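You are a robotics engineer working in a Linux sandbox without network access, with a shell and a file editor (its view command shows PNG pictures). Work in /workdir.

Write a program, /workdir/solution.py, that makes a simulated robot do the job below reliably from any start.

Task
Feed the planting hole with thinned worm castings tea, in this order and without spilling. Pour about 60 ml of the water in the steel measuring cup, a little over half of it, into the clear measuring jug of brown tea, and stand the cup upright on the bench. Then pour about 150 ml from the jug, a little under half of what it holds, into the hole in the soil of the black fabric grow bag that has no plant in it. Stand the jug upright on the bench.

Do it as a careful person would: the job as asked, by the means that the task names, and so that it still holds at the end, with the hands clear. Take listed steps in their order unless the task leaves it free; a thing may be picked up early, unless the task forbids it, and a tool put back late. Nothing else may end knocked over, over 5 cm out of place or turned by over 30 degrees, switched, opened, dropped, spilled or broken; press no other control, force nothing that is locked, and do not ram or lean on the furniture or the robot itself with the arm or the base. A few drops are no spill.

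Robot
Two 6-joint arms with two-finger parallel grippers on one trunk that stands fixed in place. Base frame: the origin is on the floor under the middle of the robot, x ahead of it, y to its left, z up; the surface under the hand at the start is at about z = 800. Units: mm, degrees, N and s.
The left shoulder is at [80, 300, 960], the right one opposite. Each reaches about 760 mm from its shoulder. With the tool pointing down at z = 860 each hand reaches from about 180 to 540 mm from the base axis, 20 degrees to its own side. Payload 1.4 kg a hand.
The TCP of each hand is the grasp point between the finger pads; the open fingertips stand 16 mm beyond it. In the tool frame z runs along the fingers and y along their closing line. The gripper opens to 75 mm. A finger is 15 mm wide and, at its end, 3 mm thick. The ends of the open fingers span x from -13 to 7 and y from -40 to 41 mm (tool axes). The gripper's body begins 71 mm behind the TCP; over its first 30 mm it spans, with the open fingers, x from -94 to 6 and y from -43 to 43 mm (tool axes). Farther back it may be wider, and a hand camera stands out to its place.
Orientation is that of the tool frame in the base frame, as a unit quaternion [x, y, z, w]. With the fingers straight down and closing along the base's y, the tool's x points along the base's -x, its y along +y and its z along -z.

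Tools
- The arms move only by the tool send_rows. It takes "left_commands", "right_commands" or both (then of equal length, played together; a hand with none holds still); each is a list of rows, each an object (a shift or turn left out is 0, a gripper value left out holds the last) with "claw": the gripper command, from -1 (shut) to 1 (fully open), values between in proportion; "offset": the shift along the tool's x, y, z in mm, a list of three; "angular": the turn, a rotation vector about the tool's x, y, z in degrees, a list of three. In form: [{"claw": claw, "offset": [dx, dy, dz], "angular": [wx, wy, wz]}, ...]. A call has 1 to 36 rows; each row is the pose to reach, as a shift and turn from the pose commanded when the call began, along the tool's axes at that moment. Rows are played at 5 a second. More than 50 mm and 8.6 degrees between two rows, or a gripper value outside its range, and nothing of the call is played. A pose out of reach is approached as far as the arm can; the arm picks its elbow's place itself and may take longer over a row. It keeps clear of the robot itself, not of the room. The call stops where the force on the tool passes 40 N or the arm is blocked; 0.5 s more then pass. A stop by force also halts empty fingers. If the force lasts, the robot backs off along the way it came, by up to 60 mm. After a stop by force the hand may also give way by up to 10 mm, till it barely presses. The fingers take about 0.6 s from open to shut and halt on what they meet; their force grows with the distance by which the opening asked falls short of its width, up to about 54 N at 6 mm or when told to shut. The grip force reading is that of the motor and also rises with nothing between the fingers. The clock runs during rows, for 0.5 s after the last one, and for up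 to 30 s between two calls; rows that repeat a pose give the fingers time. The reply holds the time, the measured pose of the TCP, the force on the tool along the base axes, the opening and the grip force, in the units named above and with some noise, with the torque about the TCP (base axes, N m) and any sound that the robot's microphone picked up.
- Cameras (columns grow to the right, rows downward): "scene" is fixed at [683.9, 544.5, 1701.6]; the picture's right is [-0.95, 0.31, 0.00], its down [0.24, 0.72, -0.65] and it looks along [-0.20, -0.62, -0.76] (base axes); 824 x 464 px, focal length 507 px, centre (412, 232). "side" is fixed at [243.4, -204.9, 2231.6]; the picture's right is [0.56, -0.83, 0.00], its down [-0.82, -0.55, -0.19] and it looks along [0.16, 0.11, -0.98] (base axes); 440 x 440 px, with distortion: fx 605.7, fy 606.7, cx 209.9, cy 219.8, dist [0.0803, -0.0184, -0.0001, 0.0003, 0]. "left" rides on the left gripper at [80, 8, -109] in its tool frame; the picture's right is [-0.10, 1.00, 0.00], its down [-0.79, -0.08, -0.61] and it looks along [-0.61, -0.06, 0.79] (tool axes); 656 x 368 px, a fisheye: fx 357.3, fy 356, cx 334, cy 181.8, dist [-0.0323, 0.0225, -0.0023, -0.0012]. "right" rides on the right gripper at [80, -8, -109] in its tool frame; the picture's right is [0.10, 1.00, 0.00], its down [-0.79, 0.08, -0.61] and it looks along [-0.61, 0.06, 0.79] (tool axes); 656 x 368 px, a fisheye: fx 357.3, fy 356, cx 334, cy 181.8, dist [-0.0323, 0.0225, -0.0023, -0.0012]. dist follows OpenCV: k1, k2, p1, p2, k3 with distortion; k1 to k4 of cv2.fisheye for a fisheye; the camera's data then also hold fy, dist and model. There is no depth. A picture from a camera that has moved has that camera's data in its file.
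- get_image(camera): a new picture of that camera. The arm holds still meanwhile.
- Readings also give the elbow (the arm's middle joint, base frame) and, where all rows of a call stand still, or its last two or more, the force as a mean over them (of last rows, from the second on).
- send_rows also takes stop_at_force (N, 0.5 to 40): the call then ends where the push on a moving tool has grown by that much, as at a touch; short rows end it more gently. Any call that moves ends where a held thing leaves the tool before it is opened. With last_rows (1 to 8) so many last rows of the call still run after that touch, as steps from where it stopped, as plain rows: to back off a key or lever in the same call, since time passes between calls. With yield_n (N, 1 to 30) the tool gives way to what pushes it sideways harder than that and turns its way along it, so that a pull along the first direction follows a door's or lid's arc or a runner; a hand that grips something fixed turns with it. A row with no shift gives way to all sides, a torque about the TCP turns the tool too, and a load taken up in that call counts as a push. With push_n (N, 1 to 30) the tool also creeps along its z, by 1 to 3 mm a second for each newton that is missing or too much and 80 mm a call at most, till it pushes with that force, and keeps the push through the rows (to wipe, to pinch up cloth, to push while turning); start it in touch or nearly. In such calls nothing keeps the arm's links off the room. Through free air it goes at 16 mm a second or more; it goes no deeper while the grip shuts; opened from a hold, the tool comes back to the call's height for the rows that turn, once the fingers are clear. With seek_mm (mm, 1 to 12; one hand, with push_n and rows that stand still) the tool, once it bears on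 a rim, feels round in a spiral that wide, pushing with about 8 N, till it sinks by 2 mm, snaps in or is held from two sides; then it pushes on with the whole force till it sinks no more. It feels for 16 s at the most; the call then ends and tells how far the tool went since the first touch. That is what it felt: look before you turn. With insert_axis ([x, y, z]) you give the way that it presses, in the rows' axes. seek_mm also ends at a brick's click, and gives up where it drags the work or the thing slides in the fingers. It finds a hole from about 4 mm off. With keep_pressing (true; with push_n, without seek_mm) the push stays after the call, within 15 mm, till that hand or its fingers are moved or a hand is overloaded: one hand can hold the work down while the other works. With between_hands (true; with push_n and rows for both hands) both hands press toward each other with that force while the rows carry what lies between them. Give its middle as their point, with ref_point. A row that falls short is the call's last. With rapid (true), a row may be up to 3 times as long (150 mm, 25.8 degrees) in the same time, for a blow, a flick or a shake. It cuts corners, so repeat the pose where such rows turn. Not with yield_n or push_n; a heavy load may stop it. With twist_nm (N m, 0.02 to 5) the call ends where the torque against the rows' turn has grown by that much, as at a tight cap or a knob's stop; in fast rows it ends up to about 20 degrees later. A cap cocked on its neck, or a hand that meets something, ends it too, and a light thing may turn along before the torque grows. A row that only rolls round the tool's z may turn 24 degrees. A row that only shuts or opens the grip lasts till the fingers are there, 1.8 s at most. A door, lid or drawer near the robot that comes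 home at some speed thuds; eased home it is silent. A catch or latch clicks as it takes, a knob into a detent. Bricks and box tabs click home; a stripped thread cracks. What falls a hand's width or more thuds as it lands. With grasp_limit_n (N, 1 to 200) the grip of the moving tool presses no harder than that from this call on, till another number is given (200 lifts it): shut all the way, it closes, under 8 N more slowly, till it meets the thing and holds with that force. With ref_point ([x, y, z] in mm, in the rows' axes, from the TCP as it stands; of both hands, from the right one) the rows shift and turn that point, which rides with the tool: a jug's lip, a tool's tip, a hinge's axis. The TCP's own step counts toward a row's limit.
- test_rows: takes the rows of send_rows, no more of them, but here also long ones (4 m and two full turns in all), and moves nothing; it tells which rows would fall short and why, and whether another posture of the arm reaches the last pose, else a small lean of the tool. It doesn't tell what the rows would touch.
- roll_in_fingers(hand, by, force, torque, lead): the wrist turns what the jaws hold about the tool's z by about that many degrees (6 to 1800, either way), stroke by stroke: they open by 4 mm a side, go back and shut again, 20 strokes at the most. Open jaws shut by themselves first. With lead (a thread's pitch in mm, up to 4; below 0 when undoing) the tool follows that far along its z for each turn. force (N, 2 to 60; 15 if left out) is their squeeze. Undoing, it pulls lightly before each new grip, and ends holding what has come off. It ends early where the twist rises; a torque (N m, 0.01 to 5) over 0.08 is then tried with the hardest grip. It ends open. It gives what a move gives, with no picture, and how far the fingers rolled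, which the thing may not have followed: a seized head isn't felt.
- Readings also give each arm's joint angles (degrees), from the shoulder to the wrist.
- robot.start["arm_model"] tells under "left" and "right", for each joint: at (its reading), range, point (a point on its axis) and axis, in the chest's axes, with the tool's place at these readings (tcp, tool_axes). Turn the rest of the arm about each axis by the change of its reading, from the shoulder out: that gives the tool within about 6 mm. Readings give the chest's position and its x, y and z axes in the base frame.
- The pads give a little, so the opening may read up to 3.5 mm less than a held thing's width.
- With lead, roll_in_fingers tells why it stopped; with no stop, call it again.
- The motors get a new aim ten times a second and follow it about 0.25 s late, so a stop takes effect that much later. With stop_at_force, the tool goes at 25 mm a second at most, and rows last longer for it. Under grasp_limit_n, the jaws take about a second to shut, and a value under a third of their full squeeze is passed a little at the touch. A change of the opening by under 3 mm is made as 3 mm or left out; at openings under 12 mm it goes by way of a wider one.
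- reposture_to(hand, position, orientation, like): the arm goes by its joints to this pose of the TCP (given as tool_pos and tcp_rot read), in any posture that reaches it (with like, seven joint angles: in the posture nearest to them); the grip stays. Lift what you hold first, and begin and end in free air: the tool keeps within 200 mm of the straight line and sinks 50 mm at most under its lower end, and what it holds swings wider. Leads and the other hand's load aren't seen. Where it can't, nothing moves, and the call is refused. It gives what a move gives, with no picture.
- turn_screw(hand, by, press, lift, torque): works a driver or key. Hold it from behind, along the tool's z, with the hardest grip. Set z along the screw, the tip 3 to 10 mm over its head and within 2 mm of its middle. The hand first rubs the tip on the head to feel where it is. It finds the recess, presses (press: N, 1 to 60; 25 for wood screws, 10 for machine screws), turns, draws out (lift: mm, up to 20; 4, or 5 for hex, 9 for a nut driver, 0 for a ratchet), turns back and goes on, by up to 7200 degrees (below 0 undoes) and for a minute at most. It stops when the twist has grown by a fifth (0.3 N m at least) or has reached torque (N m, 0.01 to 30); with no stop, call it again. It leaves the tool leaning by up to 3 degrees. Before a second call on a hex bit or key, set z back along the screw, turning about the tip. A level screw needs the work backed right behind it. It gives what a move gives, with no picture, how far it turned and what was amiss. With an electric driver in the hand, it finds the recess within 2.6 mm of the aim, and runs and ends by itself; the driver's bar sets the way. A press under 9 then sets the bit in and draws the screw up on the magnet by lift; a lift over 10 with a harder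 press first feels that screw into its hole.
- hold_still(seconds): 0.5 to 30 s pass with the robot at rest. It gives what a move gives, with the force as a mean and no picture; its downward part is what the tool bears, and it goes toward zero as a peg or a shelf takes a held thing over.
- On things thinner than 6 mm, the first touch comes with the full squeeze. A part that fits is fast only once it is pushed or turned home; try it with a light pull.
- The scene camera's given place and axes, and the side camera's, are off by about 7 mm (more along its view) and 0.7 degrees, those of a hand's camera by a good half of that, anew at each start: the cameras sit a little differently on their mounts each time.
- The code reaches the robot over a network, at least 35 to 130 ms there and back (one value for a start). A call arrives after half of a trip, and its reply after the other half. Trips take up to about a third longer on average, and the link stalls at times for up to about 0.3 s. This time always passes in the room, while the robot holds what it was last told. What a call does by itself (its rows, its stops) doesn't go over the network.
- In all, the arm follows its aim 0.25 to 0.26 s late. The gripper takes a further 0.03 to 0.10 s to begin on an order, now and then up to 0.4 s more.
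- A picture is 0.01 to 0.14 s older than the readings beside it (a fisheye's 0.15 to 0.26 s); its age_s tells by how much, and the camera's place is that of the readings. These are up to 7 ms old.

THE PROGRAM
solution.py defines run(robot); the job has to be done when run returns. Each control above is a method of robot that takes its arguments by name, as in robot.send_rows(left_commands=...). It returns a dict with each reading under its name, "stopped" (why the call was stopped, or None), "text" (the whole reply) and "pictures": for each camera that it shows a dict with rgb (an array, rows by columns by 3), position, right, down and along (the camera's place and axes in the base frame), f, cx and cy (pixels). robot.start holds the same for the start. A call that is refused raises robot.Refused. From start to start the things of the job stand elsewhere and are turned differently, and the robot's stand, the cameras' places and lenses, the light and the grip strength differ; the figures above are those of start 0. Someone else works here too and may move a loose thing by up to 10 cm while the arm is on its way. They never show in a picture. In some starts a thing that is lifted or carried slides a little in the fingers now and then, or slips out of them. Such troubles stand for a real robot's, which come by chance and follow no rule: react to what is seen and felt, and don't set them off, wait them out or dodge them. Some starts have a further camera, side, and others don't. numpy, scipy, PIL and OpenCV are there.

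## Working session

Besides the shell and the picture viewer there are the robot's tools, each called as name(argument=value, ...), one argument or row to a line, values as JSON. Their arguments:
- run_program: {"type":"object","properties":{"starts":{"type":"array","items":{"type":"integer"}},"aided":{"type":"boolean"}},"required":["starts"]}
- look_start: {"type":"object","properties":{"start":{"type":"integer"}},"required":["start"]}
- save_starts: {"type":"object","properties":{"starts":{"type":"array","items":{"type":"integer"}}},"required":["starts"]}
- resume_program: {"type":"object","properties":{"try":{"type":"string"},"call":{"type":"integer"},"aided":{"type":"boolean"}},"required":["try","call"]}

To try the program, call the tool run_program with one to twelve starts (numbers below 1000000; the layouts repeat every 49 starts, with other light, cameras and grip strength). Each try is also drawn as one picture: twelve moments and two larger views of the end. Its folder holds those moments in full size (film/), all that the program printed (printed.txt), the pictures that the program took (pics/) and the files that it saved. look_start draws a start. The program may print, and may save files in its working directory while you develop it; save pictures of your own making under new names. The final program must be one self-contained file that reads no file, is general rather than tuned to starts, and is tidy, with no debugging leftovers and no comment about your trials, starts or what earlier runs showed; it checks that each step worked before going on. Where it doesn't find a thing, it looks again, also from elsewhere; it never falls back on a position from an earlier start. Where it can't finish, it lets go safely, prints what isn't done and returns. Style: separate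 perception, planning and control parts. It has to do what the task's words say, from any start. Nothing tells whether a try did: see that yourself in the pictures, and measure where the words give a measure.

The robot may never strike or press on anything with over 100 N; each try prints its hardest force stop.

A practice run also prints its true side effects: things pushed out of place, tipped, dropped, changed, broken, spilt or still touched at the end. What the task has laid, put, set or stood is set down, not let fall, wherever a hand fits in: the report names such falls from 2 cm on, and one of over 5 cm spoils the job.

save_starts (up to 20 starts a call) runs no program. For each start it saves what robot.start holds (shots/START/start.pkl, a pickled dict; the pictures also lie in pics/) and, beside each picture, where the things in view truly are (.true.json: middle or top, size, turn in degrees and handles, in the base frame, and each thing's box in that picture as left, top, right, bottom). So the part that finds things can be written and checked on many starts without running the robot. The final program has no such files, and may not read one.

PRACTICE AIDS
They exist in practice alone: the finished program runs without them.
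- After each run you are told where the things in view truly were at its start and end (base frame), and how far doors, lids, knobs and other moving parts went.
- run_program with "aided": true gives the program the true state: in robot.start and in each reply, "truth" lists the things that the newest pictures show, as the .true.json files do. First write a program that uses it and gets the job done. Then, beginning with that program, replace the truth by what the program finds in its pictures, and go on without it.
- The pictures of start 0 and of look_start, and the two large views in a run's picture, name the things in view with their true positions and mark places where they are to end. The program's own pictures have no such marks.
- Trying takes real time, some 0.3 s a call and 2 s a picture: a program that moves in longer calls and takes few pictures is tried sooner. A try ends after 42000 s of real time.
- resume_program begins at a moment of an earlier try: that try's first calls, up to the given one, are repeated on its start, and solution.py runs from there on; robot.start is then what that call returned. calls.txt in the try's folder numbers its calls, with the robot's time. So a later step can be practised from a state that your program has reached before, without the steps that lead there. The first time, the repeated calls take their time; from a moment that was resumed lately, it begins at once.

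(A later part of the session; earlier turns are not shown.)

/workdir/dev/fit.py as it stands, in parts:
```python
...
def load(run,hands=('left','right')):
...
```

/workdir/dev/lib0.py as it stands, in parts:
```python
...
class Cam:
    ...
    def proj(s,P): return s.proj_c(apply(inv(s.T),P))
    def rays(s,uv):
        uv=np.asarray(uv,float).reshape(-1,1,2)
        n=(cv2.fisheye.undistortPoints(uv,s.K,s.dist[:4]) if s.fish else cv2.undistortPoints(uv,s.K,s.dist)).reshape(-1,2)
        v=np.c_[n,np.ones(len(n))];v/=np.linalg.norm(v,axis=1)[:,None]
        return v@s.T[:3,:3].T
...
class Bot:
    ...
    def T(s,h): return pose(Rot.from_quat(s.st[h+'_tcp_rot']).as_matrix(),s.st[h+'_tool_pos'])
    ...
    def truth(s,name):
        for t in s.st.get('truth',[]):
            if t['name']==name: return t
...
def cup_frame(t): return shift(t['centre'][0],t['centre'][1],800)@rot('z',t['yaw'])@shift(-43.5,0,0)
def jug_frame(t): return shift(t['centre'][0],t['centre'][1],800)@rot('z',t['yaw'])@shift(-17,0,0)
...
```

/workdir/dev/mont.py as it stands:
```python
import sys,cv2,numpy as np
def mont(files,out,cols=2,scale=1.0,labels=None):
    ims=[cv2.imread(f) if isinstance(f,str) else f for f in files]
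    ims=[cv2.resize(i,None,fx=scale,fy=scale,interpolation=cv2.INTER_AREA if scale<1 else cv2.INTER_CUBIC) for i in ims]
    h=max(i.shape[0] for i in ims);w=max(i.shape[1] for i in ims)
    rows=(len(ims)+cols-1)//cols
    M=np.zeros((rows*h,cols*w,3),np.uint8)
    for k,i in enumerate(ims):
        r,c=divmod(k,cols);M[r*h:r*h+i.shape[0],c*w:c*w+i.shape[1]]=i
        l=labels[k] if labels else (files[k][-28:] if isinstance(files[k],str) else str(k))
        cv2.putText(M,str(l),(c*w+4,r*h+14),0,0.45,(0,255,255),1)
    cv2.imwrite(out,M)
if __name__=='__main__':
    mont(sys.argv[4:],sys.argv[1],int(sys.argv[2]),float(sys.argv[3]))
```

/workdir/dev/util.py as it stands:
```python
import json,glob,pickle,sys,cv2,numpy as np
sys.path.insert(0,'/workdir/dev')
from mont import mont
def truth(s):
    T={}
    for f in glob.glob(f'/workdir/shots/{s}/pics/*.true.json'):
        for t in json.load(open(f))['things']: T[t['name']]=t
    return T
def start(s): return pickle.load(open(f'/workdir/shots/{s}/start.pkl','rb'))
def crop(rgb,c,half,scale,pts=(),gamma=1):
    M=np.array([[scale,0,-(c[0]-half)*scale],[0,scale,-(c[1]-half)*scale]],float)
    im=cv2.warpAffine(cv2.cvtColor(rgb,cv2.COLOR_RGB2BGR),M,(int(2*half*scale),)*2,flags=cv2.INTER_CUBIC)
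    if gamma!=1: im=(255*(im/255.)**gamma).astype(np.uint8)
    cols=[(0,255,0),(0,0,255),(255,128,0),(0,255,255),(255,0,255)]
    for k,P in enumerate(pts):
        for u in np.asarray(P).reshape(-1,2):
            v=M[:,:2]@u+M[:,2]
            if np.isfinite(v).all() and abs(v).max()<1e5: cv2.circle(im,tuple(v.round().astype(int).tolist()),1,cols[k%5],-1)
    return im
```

View /tmp/m.png

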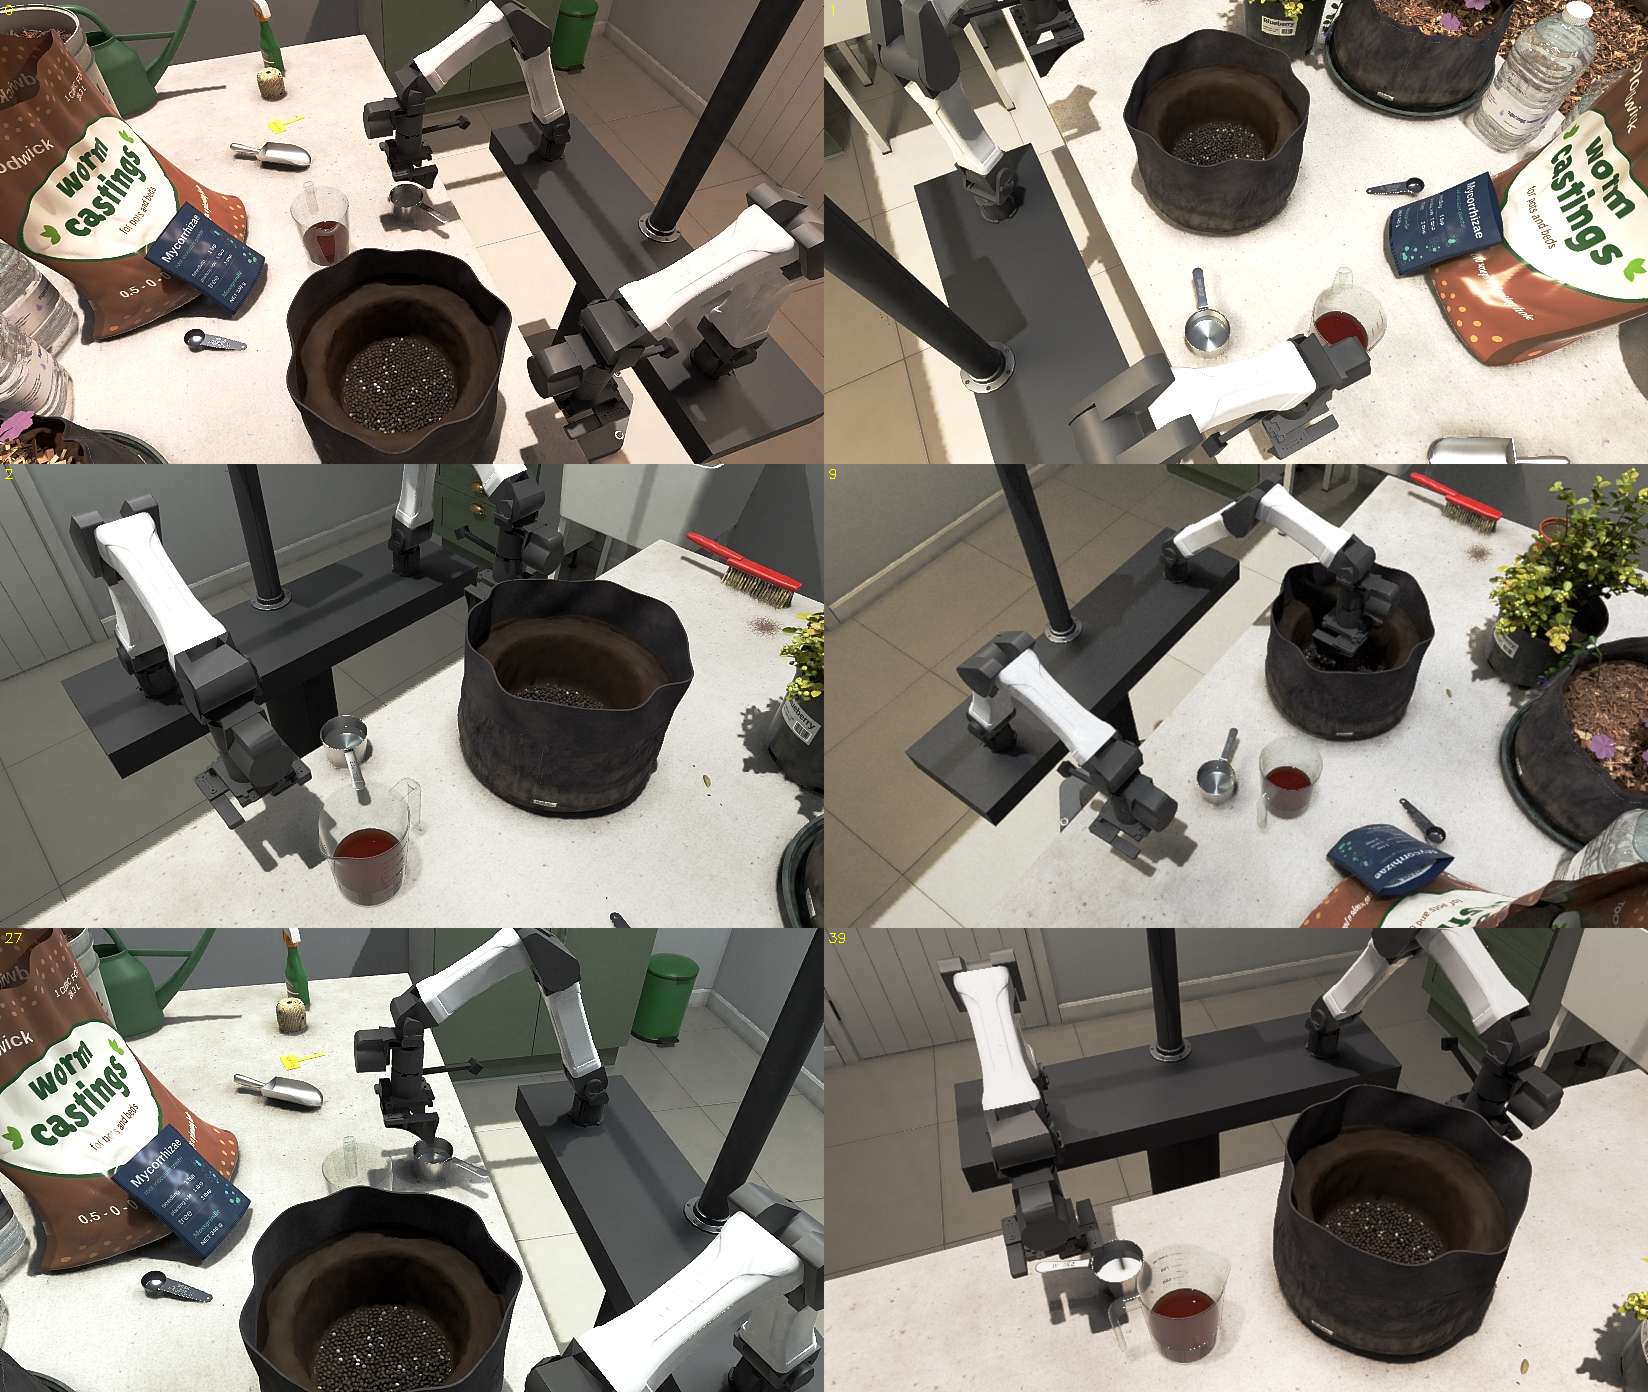

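```bash
cd /workdir && cat > /tmp/a.py <<'E'
exec(open('dev/lib0.py').read());exec(open('dev/util.py').read())
np.set_printoptions(precision=0,suppress=True,linewidth=200)
R=[];ch=[]
for s in range(49):
    t=truth(s);st=start(s);ch.append(st['chest position'])
    b=np.array(t['open grow bag']['centre'][:2])
    if 'measuring jug' not in t or 'measuring cup' not in t: continue
    J=jug_frame(t['measuring jug'])[:2,3];C=cup_frame(t['measuring cup'])[:2,3]
    R.append(np.r_[J-b,C-b,C-J,np.linalg.norm(C-J),np.linalg.norm(J-b),np.linalg.norm(C-b)])
R=np.array(R);print(R.min(0),R.mean(0),R.max(0),sep='\n');print(np.ptp(ch,axis=0))
names={}
for s in range(49):
    t=truth(s);b=np.array(t['open grow bag']['centre'][:2])
    for n,v in t.items():
        if 'centre' in v: names.setdefault(n,[]).append(np.r_[np.array(v['centre'][:2])-b,v['centre'][2],v.get('size',[0,0,0]),v.get('yaw',0)])
for n,v in names.items(): v=np.array(v);print(n,len(v),v.mean(0),np.ptp(v,axis=0))
print(start(0).keys())
L=pickle.load(open('runs/009_start23/log.pkl','rb'))
mont([cv2.cvtColor(L[i]['pic']['rgb'],cv2.COLOR_RGB2BGR) for i in (0,3,7,17,19,22)],'/tmp/m.png',2,1.2)
E
python3 /tmp/a.py
```

```text
[ -33. -466. -249. -447. -293. -125.  132.  267.  263.]
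[  31. -352. -162. -342. -192.   10.  205.  354.  381.]
[  68. -264.  -69. -235. -125.  167.  294.  470.  472.]
[0. 0. 0.]
measuring cup 49 [-167. -356.  826.  165.   78.   52.  -33.] [143. 179.   0.   0.   0.   0. 335.]
measuring jug 49 [  32. -353.  872.  173.  120.  145.  -10.] [ 86. 201.   0.   0.   0.   0. 358.]
open grow bag 49 [  0.   0. 877. 334. 335. 153. -90.] [0. 0. 1. 0. 0. 0. 1.]
grow bag rim 49 [  0.  -1. 993.   0.   0.   0.   0.] [2. 5. 5. 0. 0. 0. 0.]
potting scoop 46 [ 135. -741.  821.  219.   75.   41.  -28.] [1. 2. 0. 0. 0. 0. 0.]
plant label 24 [  70. -886.  801.   62.  105.    2.  -75.] [1. 2. 0. 0. 0. 0. 0.]
mycorrhizae pouch 29 [ 259. -343.  854.  152.   52.  100. -121.] [1. 2. 0. 0. 0. 0. 0.]
pouch top 15 [ 319. -378.  927.    0.    0.    0.    0.] [0. 1. 0. 0. 0. 0. 0.]
dry leaf 10 [226. 118. 802.  26.  11.   5. -48.] [1. 2. 0. 0. 0. 0. 0.]
blueberry plant 1 [ 350.  301. 1060.  357.  321.  512.  -90.] [0. 0. 0. 0. 0. 0. 0.]
black nursery pot 1 [333. 313. 893. 223. 223. 186. -38.] [0. 0. 0. 0. 0. 0. 0.]
measuring spoon 1 [ 309. -216.  804.  122.   39.   19.  -25.] [0. 0. 0. 0. 0. 0. 0.]
dict_keys(['stopped', 'text', 'time', 'left_tool_pos', 'left_tcp_rot', 'left_force', 'left_moment', 'left_opening', 'left_grip_force', 'left_joint angles', 'left_elbow', 'right_tool_pos', 'right_tcp_rot', 'right_force', 'right_moment', 'right_opening', 'right_grip_force', 'right_joint angles', 'right_elbow', 'chest position', 'chest axes', 'pictures', 'arm_model'])
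```

View /tmp/m.png

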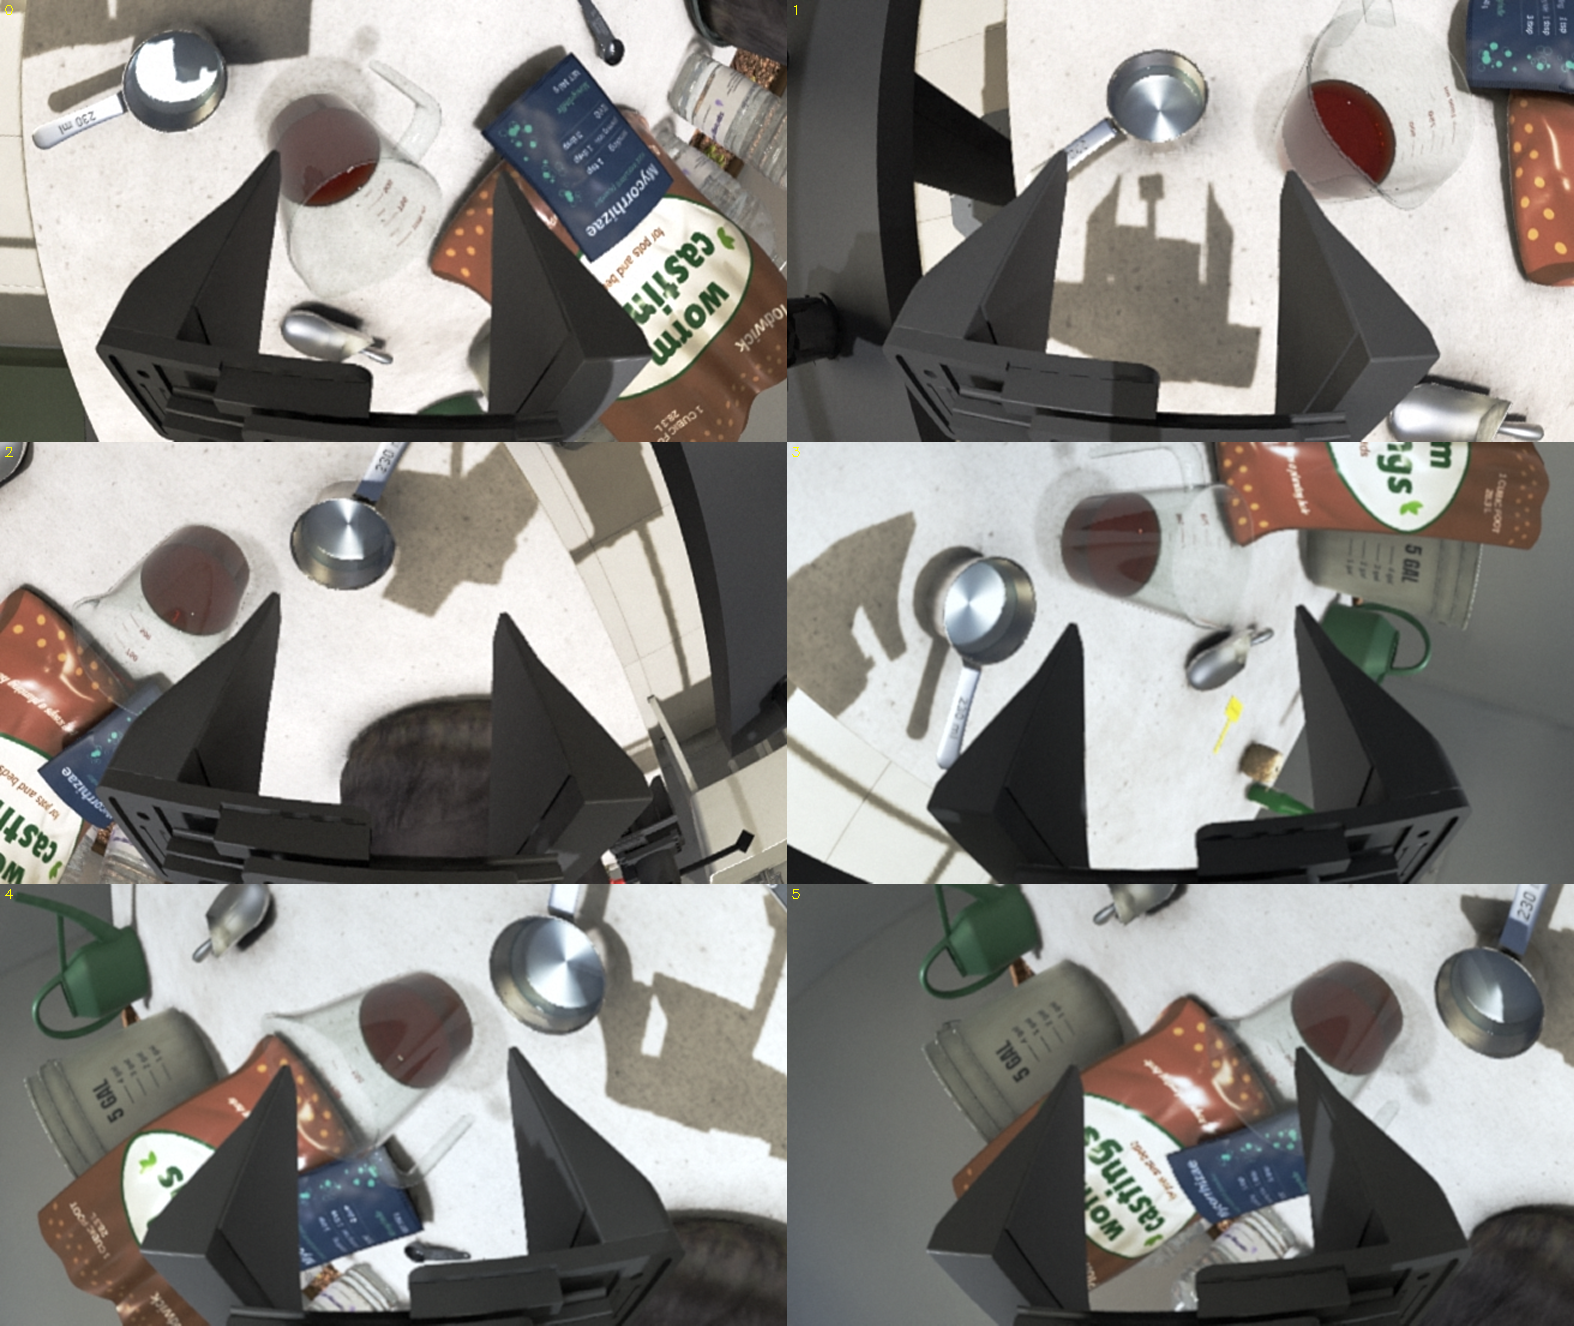

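```bash
mkdir -p /workdir/src && cd /workdir && cat > src/a_geometry.py <<'E'
"""Thin the worm castings tea with water from the cup, then feed the planting hole with it.

Parts: geometry, the robot's model, the things' shapes, perception, planning, control, the job.
Lengths are in mm, angles in degrees and volumes in ml; a pose is a 4 x 4 matrix.
"""
from dataclasses import dataclass

import cv2
import numpy as np
from scipy import ndimage
from scipy.spatial.transform import Rotation


class Trouble(Exception):
    """A step could not be done."""


# ======================================================================================
# Geometry. The functions also take stacks of angles, points and poses.
# ======================================================================================

def shift(x, y, z):
    offset = np.stack(np.broadcast_arrays(x, y, z), -1)
    pose = np.tile(np.eye(4), offset.shape[:-1] + (1, 1))
    pose[..., :3, 3] = offset
    return pose


def turn(axis, degrees):
    i, j = {"x": (1, 2), "y": (2, 0), "z": (0, 1)}[axis]
    angle = np.radians(degrees)
    pose = np.tile(np.eye(4), np.shape(angle) + (1, 1))
    pose[..., i, i] = pose[..., j, j] = np.cos(angle)
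    pose[..., j, i] = np.sin(angle)
    pose[..., i, j] = -np.sin(angle)
    return pose


def pose_of(axes, origin):
    pose = np.eye(4)
    pose[:3, :3], pose[:3, 3] = axes, origin
    return pose


def nudge(six):
    """The pose of a shift followed by a rotation vector."""
    return pose_of(cv2.Rodrigues(np.radians(six[3:]))[0], six[:3])


def inverse(pose):
    back = np.zeros_like(pose)
    back[..., :3, :3] = np.swapaxes(pose[..., :3, :3], -1, -2)
    back[..., :3, 3] = -(back[..., :3, :3] @ pose[..., :3, 3:])[..., 0]
    back[..., 3, 3] = 1
    return back


def place(pose, points):
    """Points (n x 3) of a pose's frame, in the frame that the pose is given in."""
    return np.asarray(points, float) @ np.swapaxes(pose[..., :3, :3], -1, -2) + pose[..., None, :3, 3]


def length(vectors):
    return np.linalg.norm(vectors, axis=-1)


def wrap(degrees):
    return (degrees + 180) % 360 - 180


def bearing(vector):
    return np.degrees(np.arctan2(vector[..., 1], vector[..., 0]))


def tilt_of(pose):
    return np.degrees(np.arccos(np.clip(pose[..., 2, 2], -1, 1)))


def angle_between(a, b):
    trace = (a[..., :3, :3] * b[..., :3, :3]).sum((-1, -2))
    return np.degrees(np.arccos(np.clip((trace - 1) / 2, -1, 1)))


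def polar(radius, degrees, z):
    angle = np.radians(degrees)
    return np.stack(np.broadcast_arrays(radius * np.cos(angle), radius * np.sin(angle), z), -1)


def circle(radius, z, count):
    return polar(radius, np.arange(count) * 360 / count, z)


def grid(*axes):
    """Every combination of the axes' values, as one flat array per axis."""
    return [a.ravel() for a in np.meshgrid(*axes, indexing="ij")]


def blend(a, b, count=12):
    """Poses on the straight way from one pose to another."""
    spin = Rotation.from_matrix(a[:3, :3].T @ b[:3, :3]).as_rotvec()
    return np.array([pose_of(a[:3, :3] @ cv2.Rodrigues(spin * u)[0], a[:3, 3] * (1 - u) + b[:3, 3] * u)
                     for u in np.linspace(0, 1, count)])


def resample(path, known, wanted):
    return np.stack([np.interp(wanted, known, column) for column in np.transpose(path)], -1)


E
cat > src/b_robot.py <<'E'
# ======================================================================================
# The robot's model
# ======================================================================================

UPPER_ARM, FOREARM, ELBOW_BEND, WRIST, HAND_LENGTH, HAND_OFFSET = 264.0, 252.3, 13.75, 75.0, 165.3, 44.0
SHOULDER_OFFSET = 20.0
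JOINT_LOW = np.array([-148, -88, 2, -88, -88, -118.0])
JOINT_HIGH = np.array([148, 118, 175, 88, 88, 118.0])
FULL_OPENING = 75.0

# Balls (x, y, z, radius) that cover the upper arm, forearm, wrist and hand, in their frames.
LINK_BALLS = {
    0: [(0, 0, 120, 50), (0, 0, 190, 50), (0, 0, 264, 60)],
    1: [(-40, 0, 50, 55), (-35, 0, 120, 48), (-18, 0, 185, 45), (0, 0, 252, 48)],
    2: [(0, 0, 40, 42), (0, 0, 75, 42), (-45, 0, 75, 35)],
    4: [(-44, 0, -125, 36), (-75, 25, -86, 23), (-75, -25, -86, 23), (-15, 25, -86, 23), (-15, -25, -86, 23),
        (80, 0, -109, 26), (45, 0, -120, 14), (12, 0, -125, 14),
        (-32, 30, -52, 26), (-32, -30, -52, 26), (-14, 33, -20, 17), (-14, -33, -20, 17),
        (-2, 30, 4, 12), (-2, -30, 4, 12)],
}
FINGER_BALLS = 6  # so many of the last balls are the fingers'


class Arm:
    """Kinematics of one arm. Joint angles are the motors'; the links stand `bias` from them."""

    def __init__(self, side):
        self.side = side
        self.sign = 1 if side == "right" else -1
        self.base = np.array([60.0, -300.0 * self.sign, 960.0])
        self.bias = np.zeros(6)
        self.mount = np.eye(4)  # pose of the hand's camera in the tool frame
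        self.radii = np.concatenate([np.array(balls, float)[:, 3] for balls in LINK_BALLS.values()])

    def frames(self, q, bias=None):
        """Frames of the upper arm, forearm, wrist, hand and tool."""
        q = np.moveaxis(q + (self.bias if bias is None else bias), -1, 0)
        upper = shift(*self.base) @ turn("z", q[0]) @ shift(SHOULDER_OFFSET, 0, 0) @ turn("y", q[1])
        fore = upper @ shift(0, 0, UPPER_ARM) @ turn("y", q[2] - ELBOW_BEND)
        wrist = fore @ shift(0, 0, FOREARM) @ turn("y", q[3] + ELBOW_BEND)
        hand = wrist @ shift(0, 0, WRIST) @ turn("x", q[4])
        return upper, fore, wrist, hand, hand @ turn("z", q[5]) @ shift(HAND_OFFSET, 0, HAND_LENGTH)

    def tool(self, q, bias=None):
        return self.frames(q, bias)[-1]

    def solve(self, tool, bias=None):
        """Joint angles for a tool pose, and how far (in degrees) they are from any limit."""
        axes = tool[..., :3, :3]
        wrist = tool[..., :3, 3] - axes @ [HAND_OFFSET, 0, HAND_LENGTH] - self.base
        yaw = np.radians(bearing(wrist))
        out, across = polar(1, np.degrees(yaw), 0), polar(1, np.degrees(yaw) + 90, 0)
        fingers = axes[..., 2]
        swing = -np.arcsin(np.clip((fingers * across).sum(-1), -1, 1))
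        pitch = np.arctan2((fingers * out).sum(-1), fingers[..., 2])
        pitch = np.where(pitch < -0.5, pitch + 2 * np.pi, pitch)
        unrolled = polar(np.cos(pitch), np.degrees(yaw), -np.sin(pitch))
        roll = np.arctan2(-(unrolled * axes[..., 1]).sum(-1), (unrolled * axes[..., 0]).sum(-1))
        far = length(wrist[..., :2]) - SHOULDER_OFFSET - WRIST * np.sin(pitch)
        high = wrist[..., 2] - WRIST * np.cos(pitch)
        span = np.hypot(far, high)
        elbow = np.arccos(np.clip((span ** 2 - UPPER_ARM ** 2 - FOREARM ** 2) / (2 * UPPER_ARM * FOREARM), -1, 1))
        shoulder = np.arctan2(far, high) - np.arctan2(FOREARM * np.sin(elbow), UPPER_ARM + FOREARM * np.cos(elbow))
        q = np.degrees(np.stack([yaw, shoulder, elbow, pitch - shoulder - elbow, swing, roll], -1))
        q = q + [0, 0, ELBOW_BEND, -ELBOW_BEND, 0, 0] - (self.bias if bias is None else bias)
        return q, np.minimum(self.leeway(q).min(-1), (UPPER_ARM + FOREARM - span) / 2)

    @staticmethod
    def leeway(q):
        return np.minimum(q - JOINT_LOW, JOINT_HIGH - q)

    def balls(self, q):
        frames = self.frames(q)
        return np.concatenate([place(frames[k], np.array(balls)[:, :3]) for k, balls in LINK_BALLS.items()], -2)

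    def torques(self, q, weight, point):
        """The joint torques (N m) that bear a weight (N) at a point of the tool frame."""
        upper, fore, wrist, hand, tool = self.frames(q)
        at = place(tool, [point])[..., 0, :]
        hinges = ((upper, 1), (fore, 1), (wrist, 1), (hand, 0), (hand, 2))
        levers = [np.cross(link[..., :3, axis], at - link[..., :3, 3])[..., 2] for link, axis in hinges]
        return np.stack([0 * levers[0]] + levers, -1) * np.asarray(weight)[..., None] / 1000


E
cat > dev/load.py <<'E'
import glob,sys,pickle,time
for _f in sorted(glob.glob('/workdir/src/[a-z]_*.py')): exec(compile(open(_f).read(),_f,'exec'))
sys.path.insert(0,'/workdir/dev')
from util import truth,start,crop,mont
np.set_printoptions(precision=2,suppress=True,linewidth=200)
def true_pose(t):
    off={'measuring cup':43.5,'measuring jug':15.1}[t['name']]
    return shift(t['centre'][0],t['centre'][1],800)@turn('z',t['yaw'])@shift(-off,0,0)
def read_pose(st,h): return pose_of(Rotation.from_quat(st[h+'_tcp_rot']).as_matrix(),st[h+'_tool_pos'])
E
cat > /tmp/a.py <<'E'
exec(open('dev/load.py').read())
import importlib.util
L={};exec(open('dev/lib0.py').read(),L)
ims=[]
for s in (0,2,39,9):
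    st=start(s);c=L['Cam'](st['pictures']['scene']);im=cv2.resize(cv2.cvtColor(c.rgb,cv2.COLOR_RGB2BGR),None,fx=1.1,fy=1.1);im=(255*(im/255.)**.6).astype(np.uint8)
    for h in ('left','right'):
        a=Arm(h);q,m=a.solve(read_pose(st,h));B=a.balls(q)
        for p,r in zip(B,a.radii):
            u=c.proj(p)*1.1;cv2.circle(im,tuple(u.astype(int).tolist()),int(1.1*r*c.K[0,0]/np.linalg.norm(p-c.T[:3,3])),(0,255,0),1)
    for z in (890,850):
        P=np.array([[-110,-400,z],[110,-400,z],[110,400,z],[-110,400,z]]);cv2.polylines(im,[(c.proj(P)*1.1).astype(np.int32)],True,(0,0,255),1)
    cv2.polylines(im,[(c.proj(np.array([[0,0,890],[0,0,1300]]))*1.1).astype(np.int32)],False,(255,0,255),1)
    ims.append(im)
mont(ims,'/tmp/m.png',2,1)
E
python3 /tmp/a.py
```

```text
(no output)
```

View /tmp/m.png

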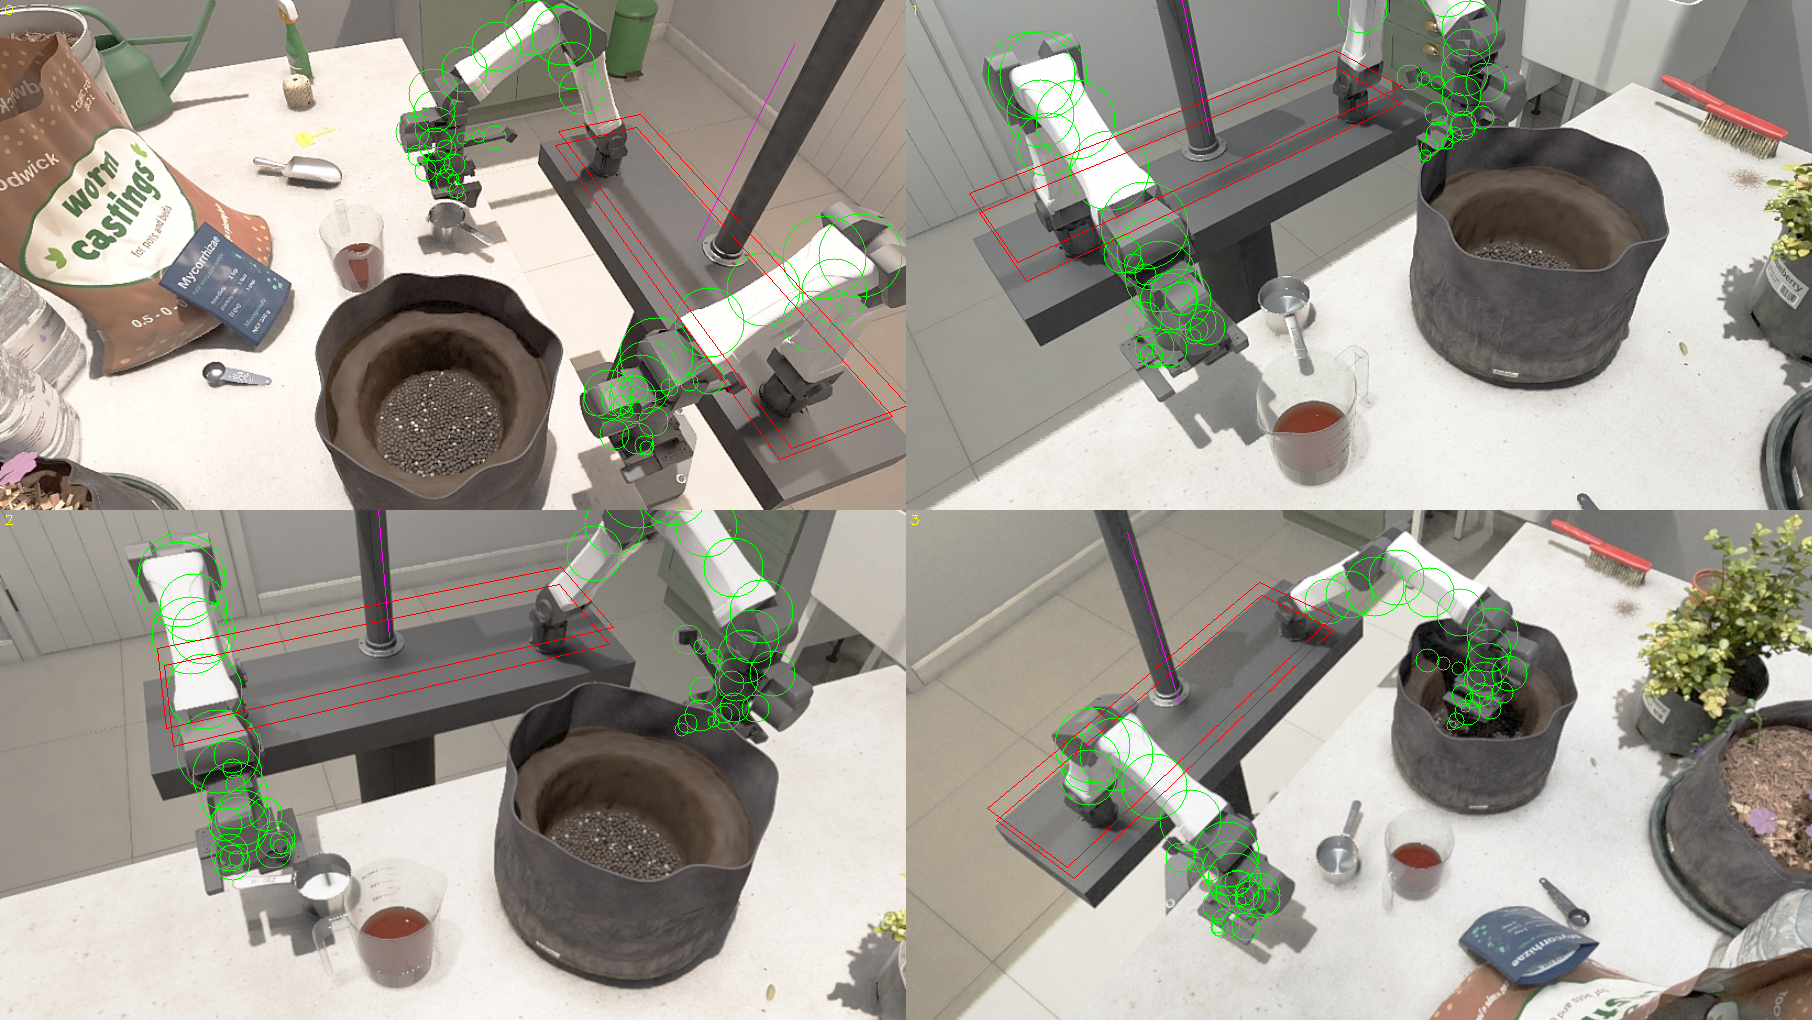

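```bash
cd /workdir && cat > /tmp/a.py <<'E'
exec(open('dev/load.py').read())
L={};exec(open('dev/lib0.py').read(),L)
def tri(obs):
    A=0;b=0
    for s,uv in obs:
        c=L['Cam'](start(s)['pictures']['scene']);v=c.rays(np.array(uv)/1.1)[0];M=np.eye(3)-np.outer(v,v);A=A+M;b=b+M@c.T[:3,3]
    return np.linalg.solve(A,b)
print('front right',tri([(0,(539,145)),(2,(1027-906,317)),(39,(155,773-510)),(9,(1087-906,880-510))]))
print('front left',tri([(0,(785,502)),(39,(634,662-510)),(9,(1362-906,622-510))]))
print('pole',tri([(0,(725,248)),(2,(1203-906,148)),(39,(380,644-510)),(9,(1170-906,694-510))]))
E
python3 /tmp/a.py
```

```text
front right [ 150.66 -416.84  846.31]
front left [143.1  452.15 836.26]
pole [-64.51  10.   840.22]
```

```bash
cd /workdir && cat > /tmp/a.py <<'E'
exec(open('dev/load.py').read())
R=[]
for s in range(49):
    t=truth(s);b=t['open grow bag']['centre'];fe=t['potting bench']['top'][0]-t['potting bench']['size'][1]/2
    C=true_pose(t['measuring cup']);R.append((s,b[0]-fe,C[0,3]-fe,t['measuring cup']['yaw'],t['potting bench']['top'][2]))
R=np.array(R);print(R[np.argsort(R[:,2])][:8]);print(R.min(0),R.max(0))
s=int(R[np.argsort(R[:,2])][0,0]);s2=int(R[np.argsort(R[:,2])][1,0])
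mont([cv2.cvtColor(start(k)['pictures']['scene']['rgb'],cv2.COLOR_RGB2BGR) for k in (s,s2)],'/tmp/m.png',2,1,[s,s2])
E
python3 /tmp/a.py
```

```text
[[  29.    250.      0.53   -2.    800.  ]
 [  34.    250.     13.6   -59.    800.  ]
 [  31.    250.     22.7   -79.    800.  ]
 [   2.    250.     23.58  -25.    800.  ]
 [  36.    250.     34.19  -43.    800.  ]
 [  32.    250.     35.31   66.    800.  ]
 [  43.    250.     38.2   -81.    800.  ]
 [  11.    250.     39.16 -109.    800.  ]]
[   0.    250.      0.53 -171.    800.  ] [ 48.   251.   180.72 164.   800.  ]
```

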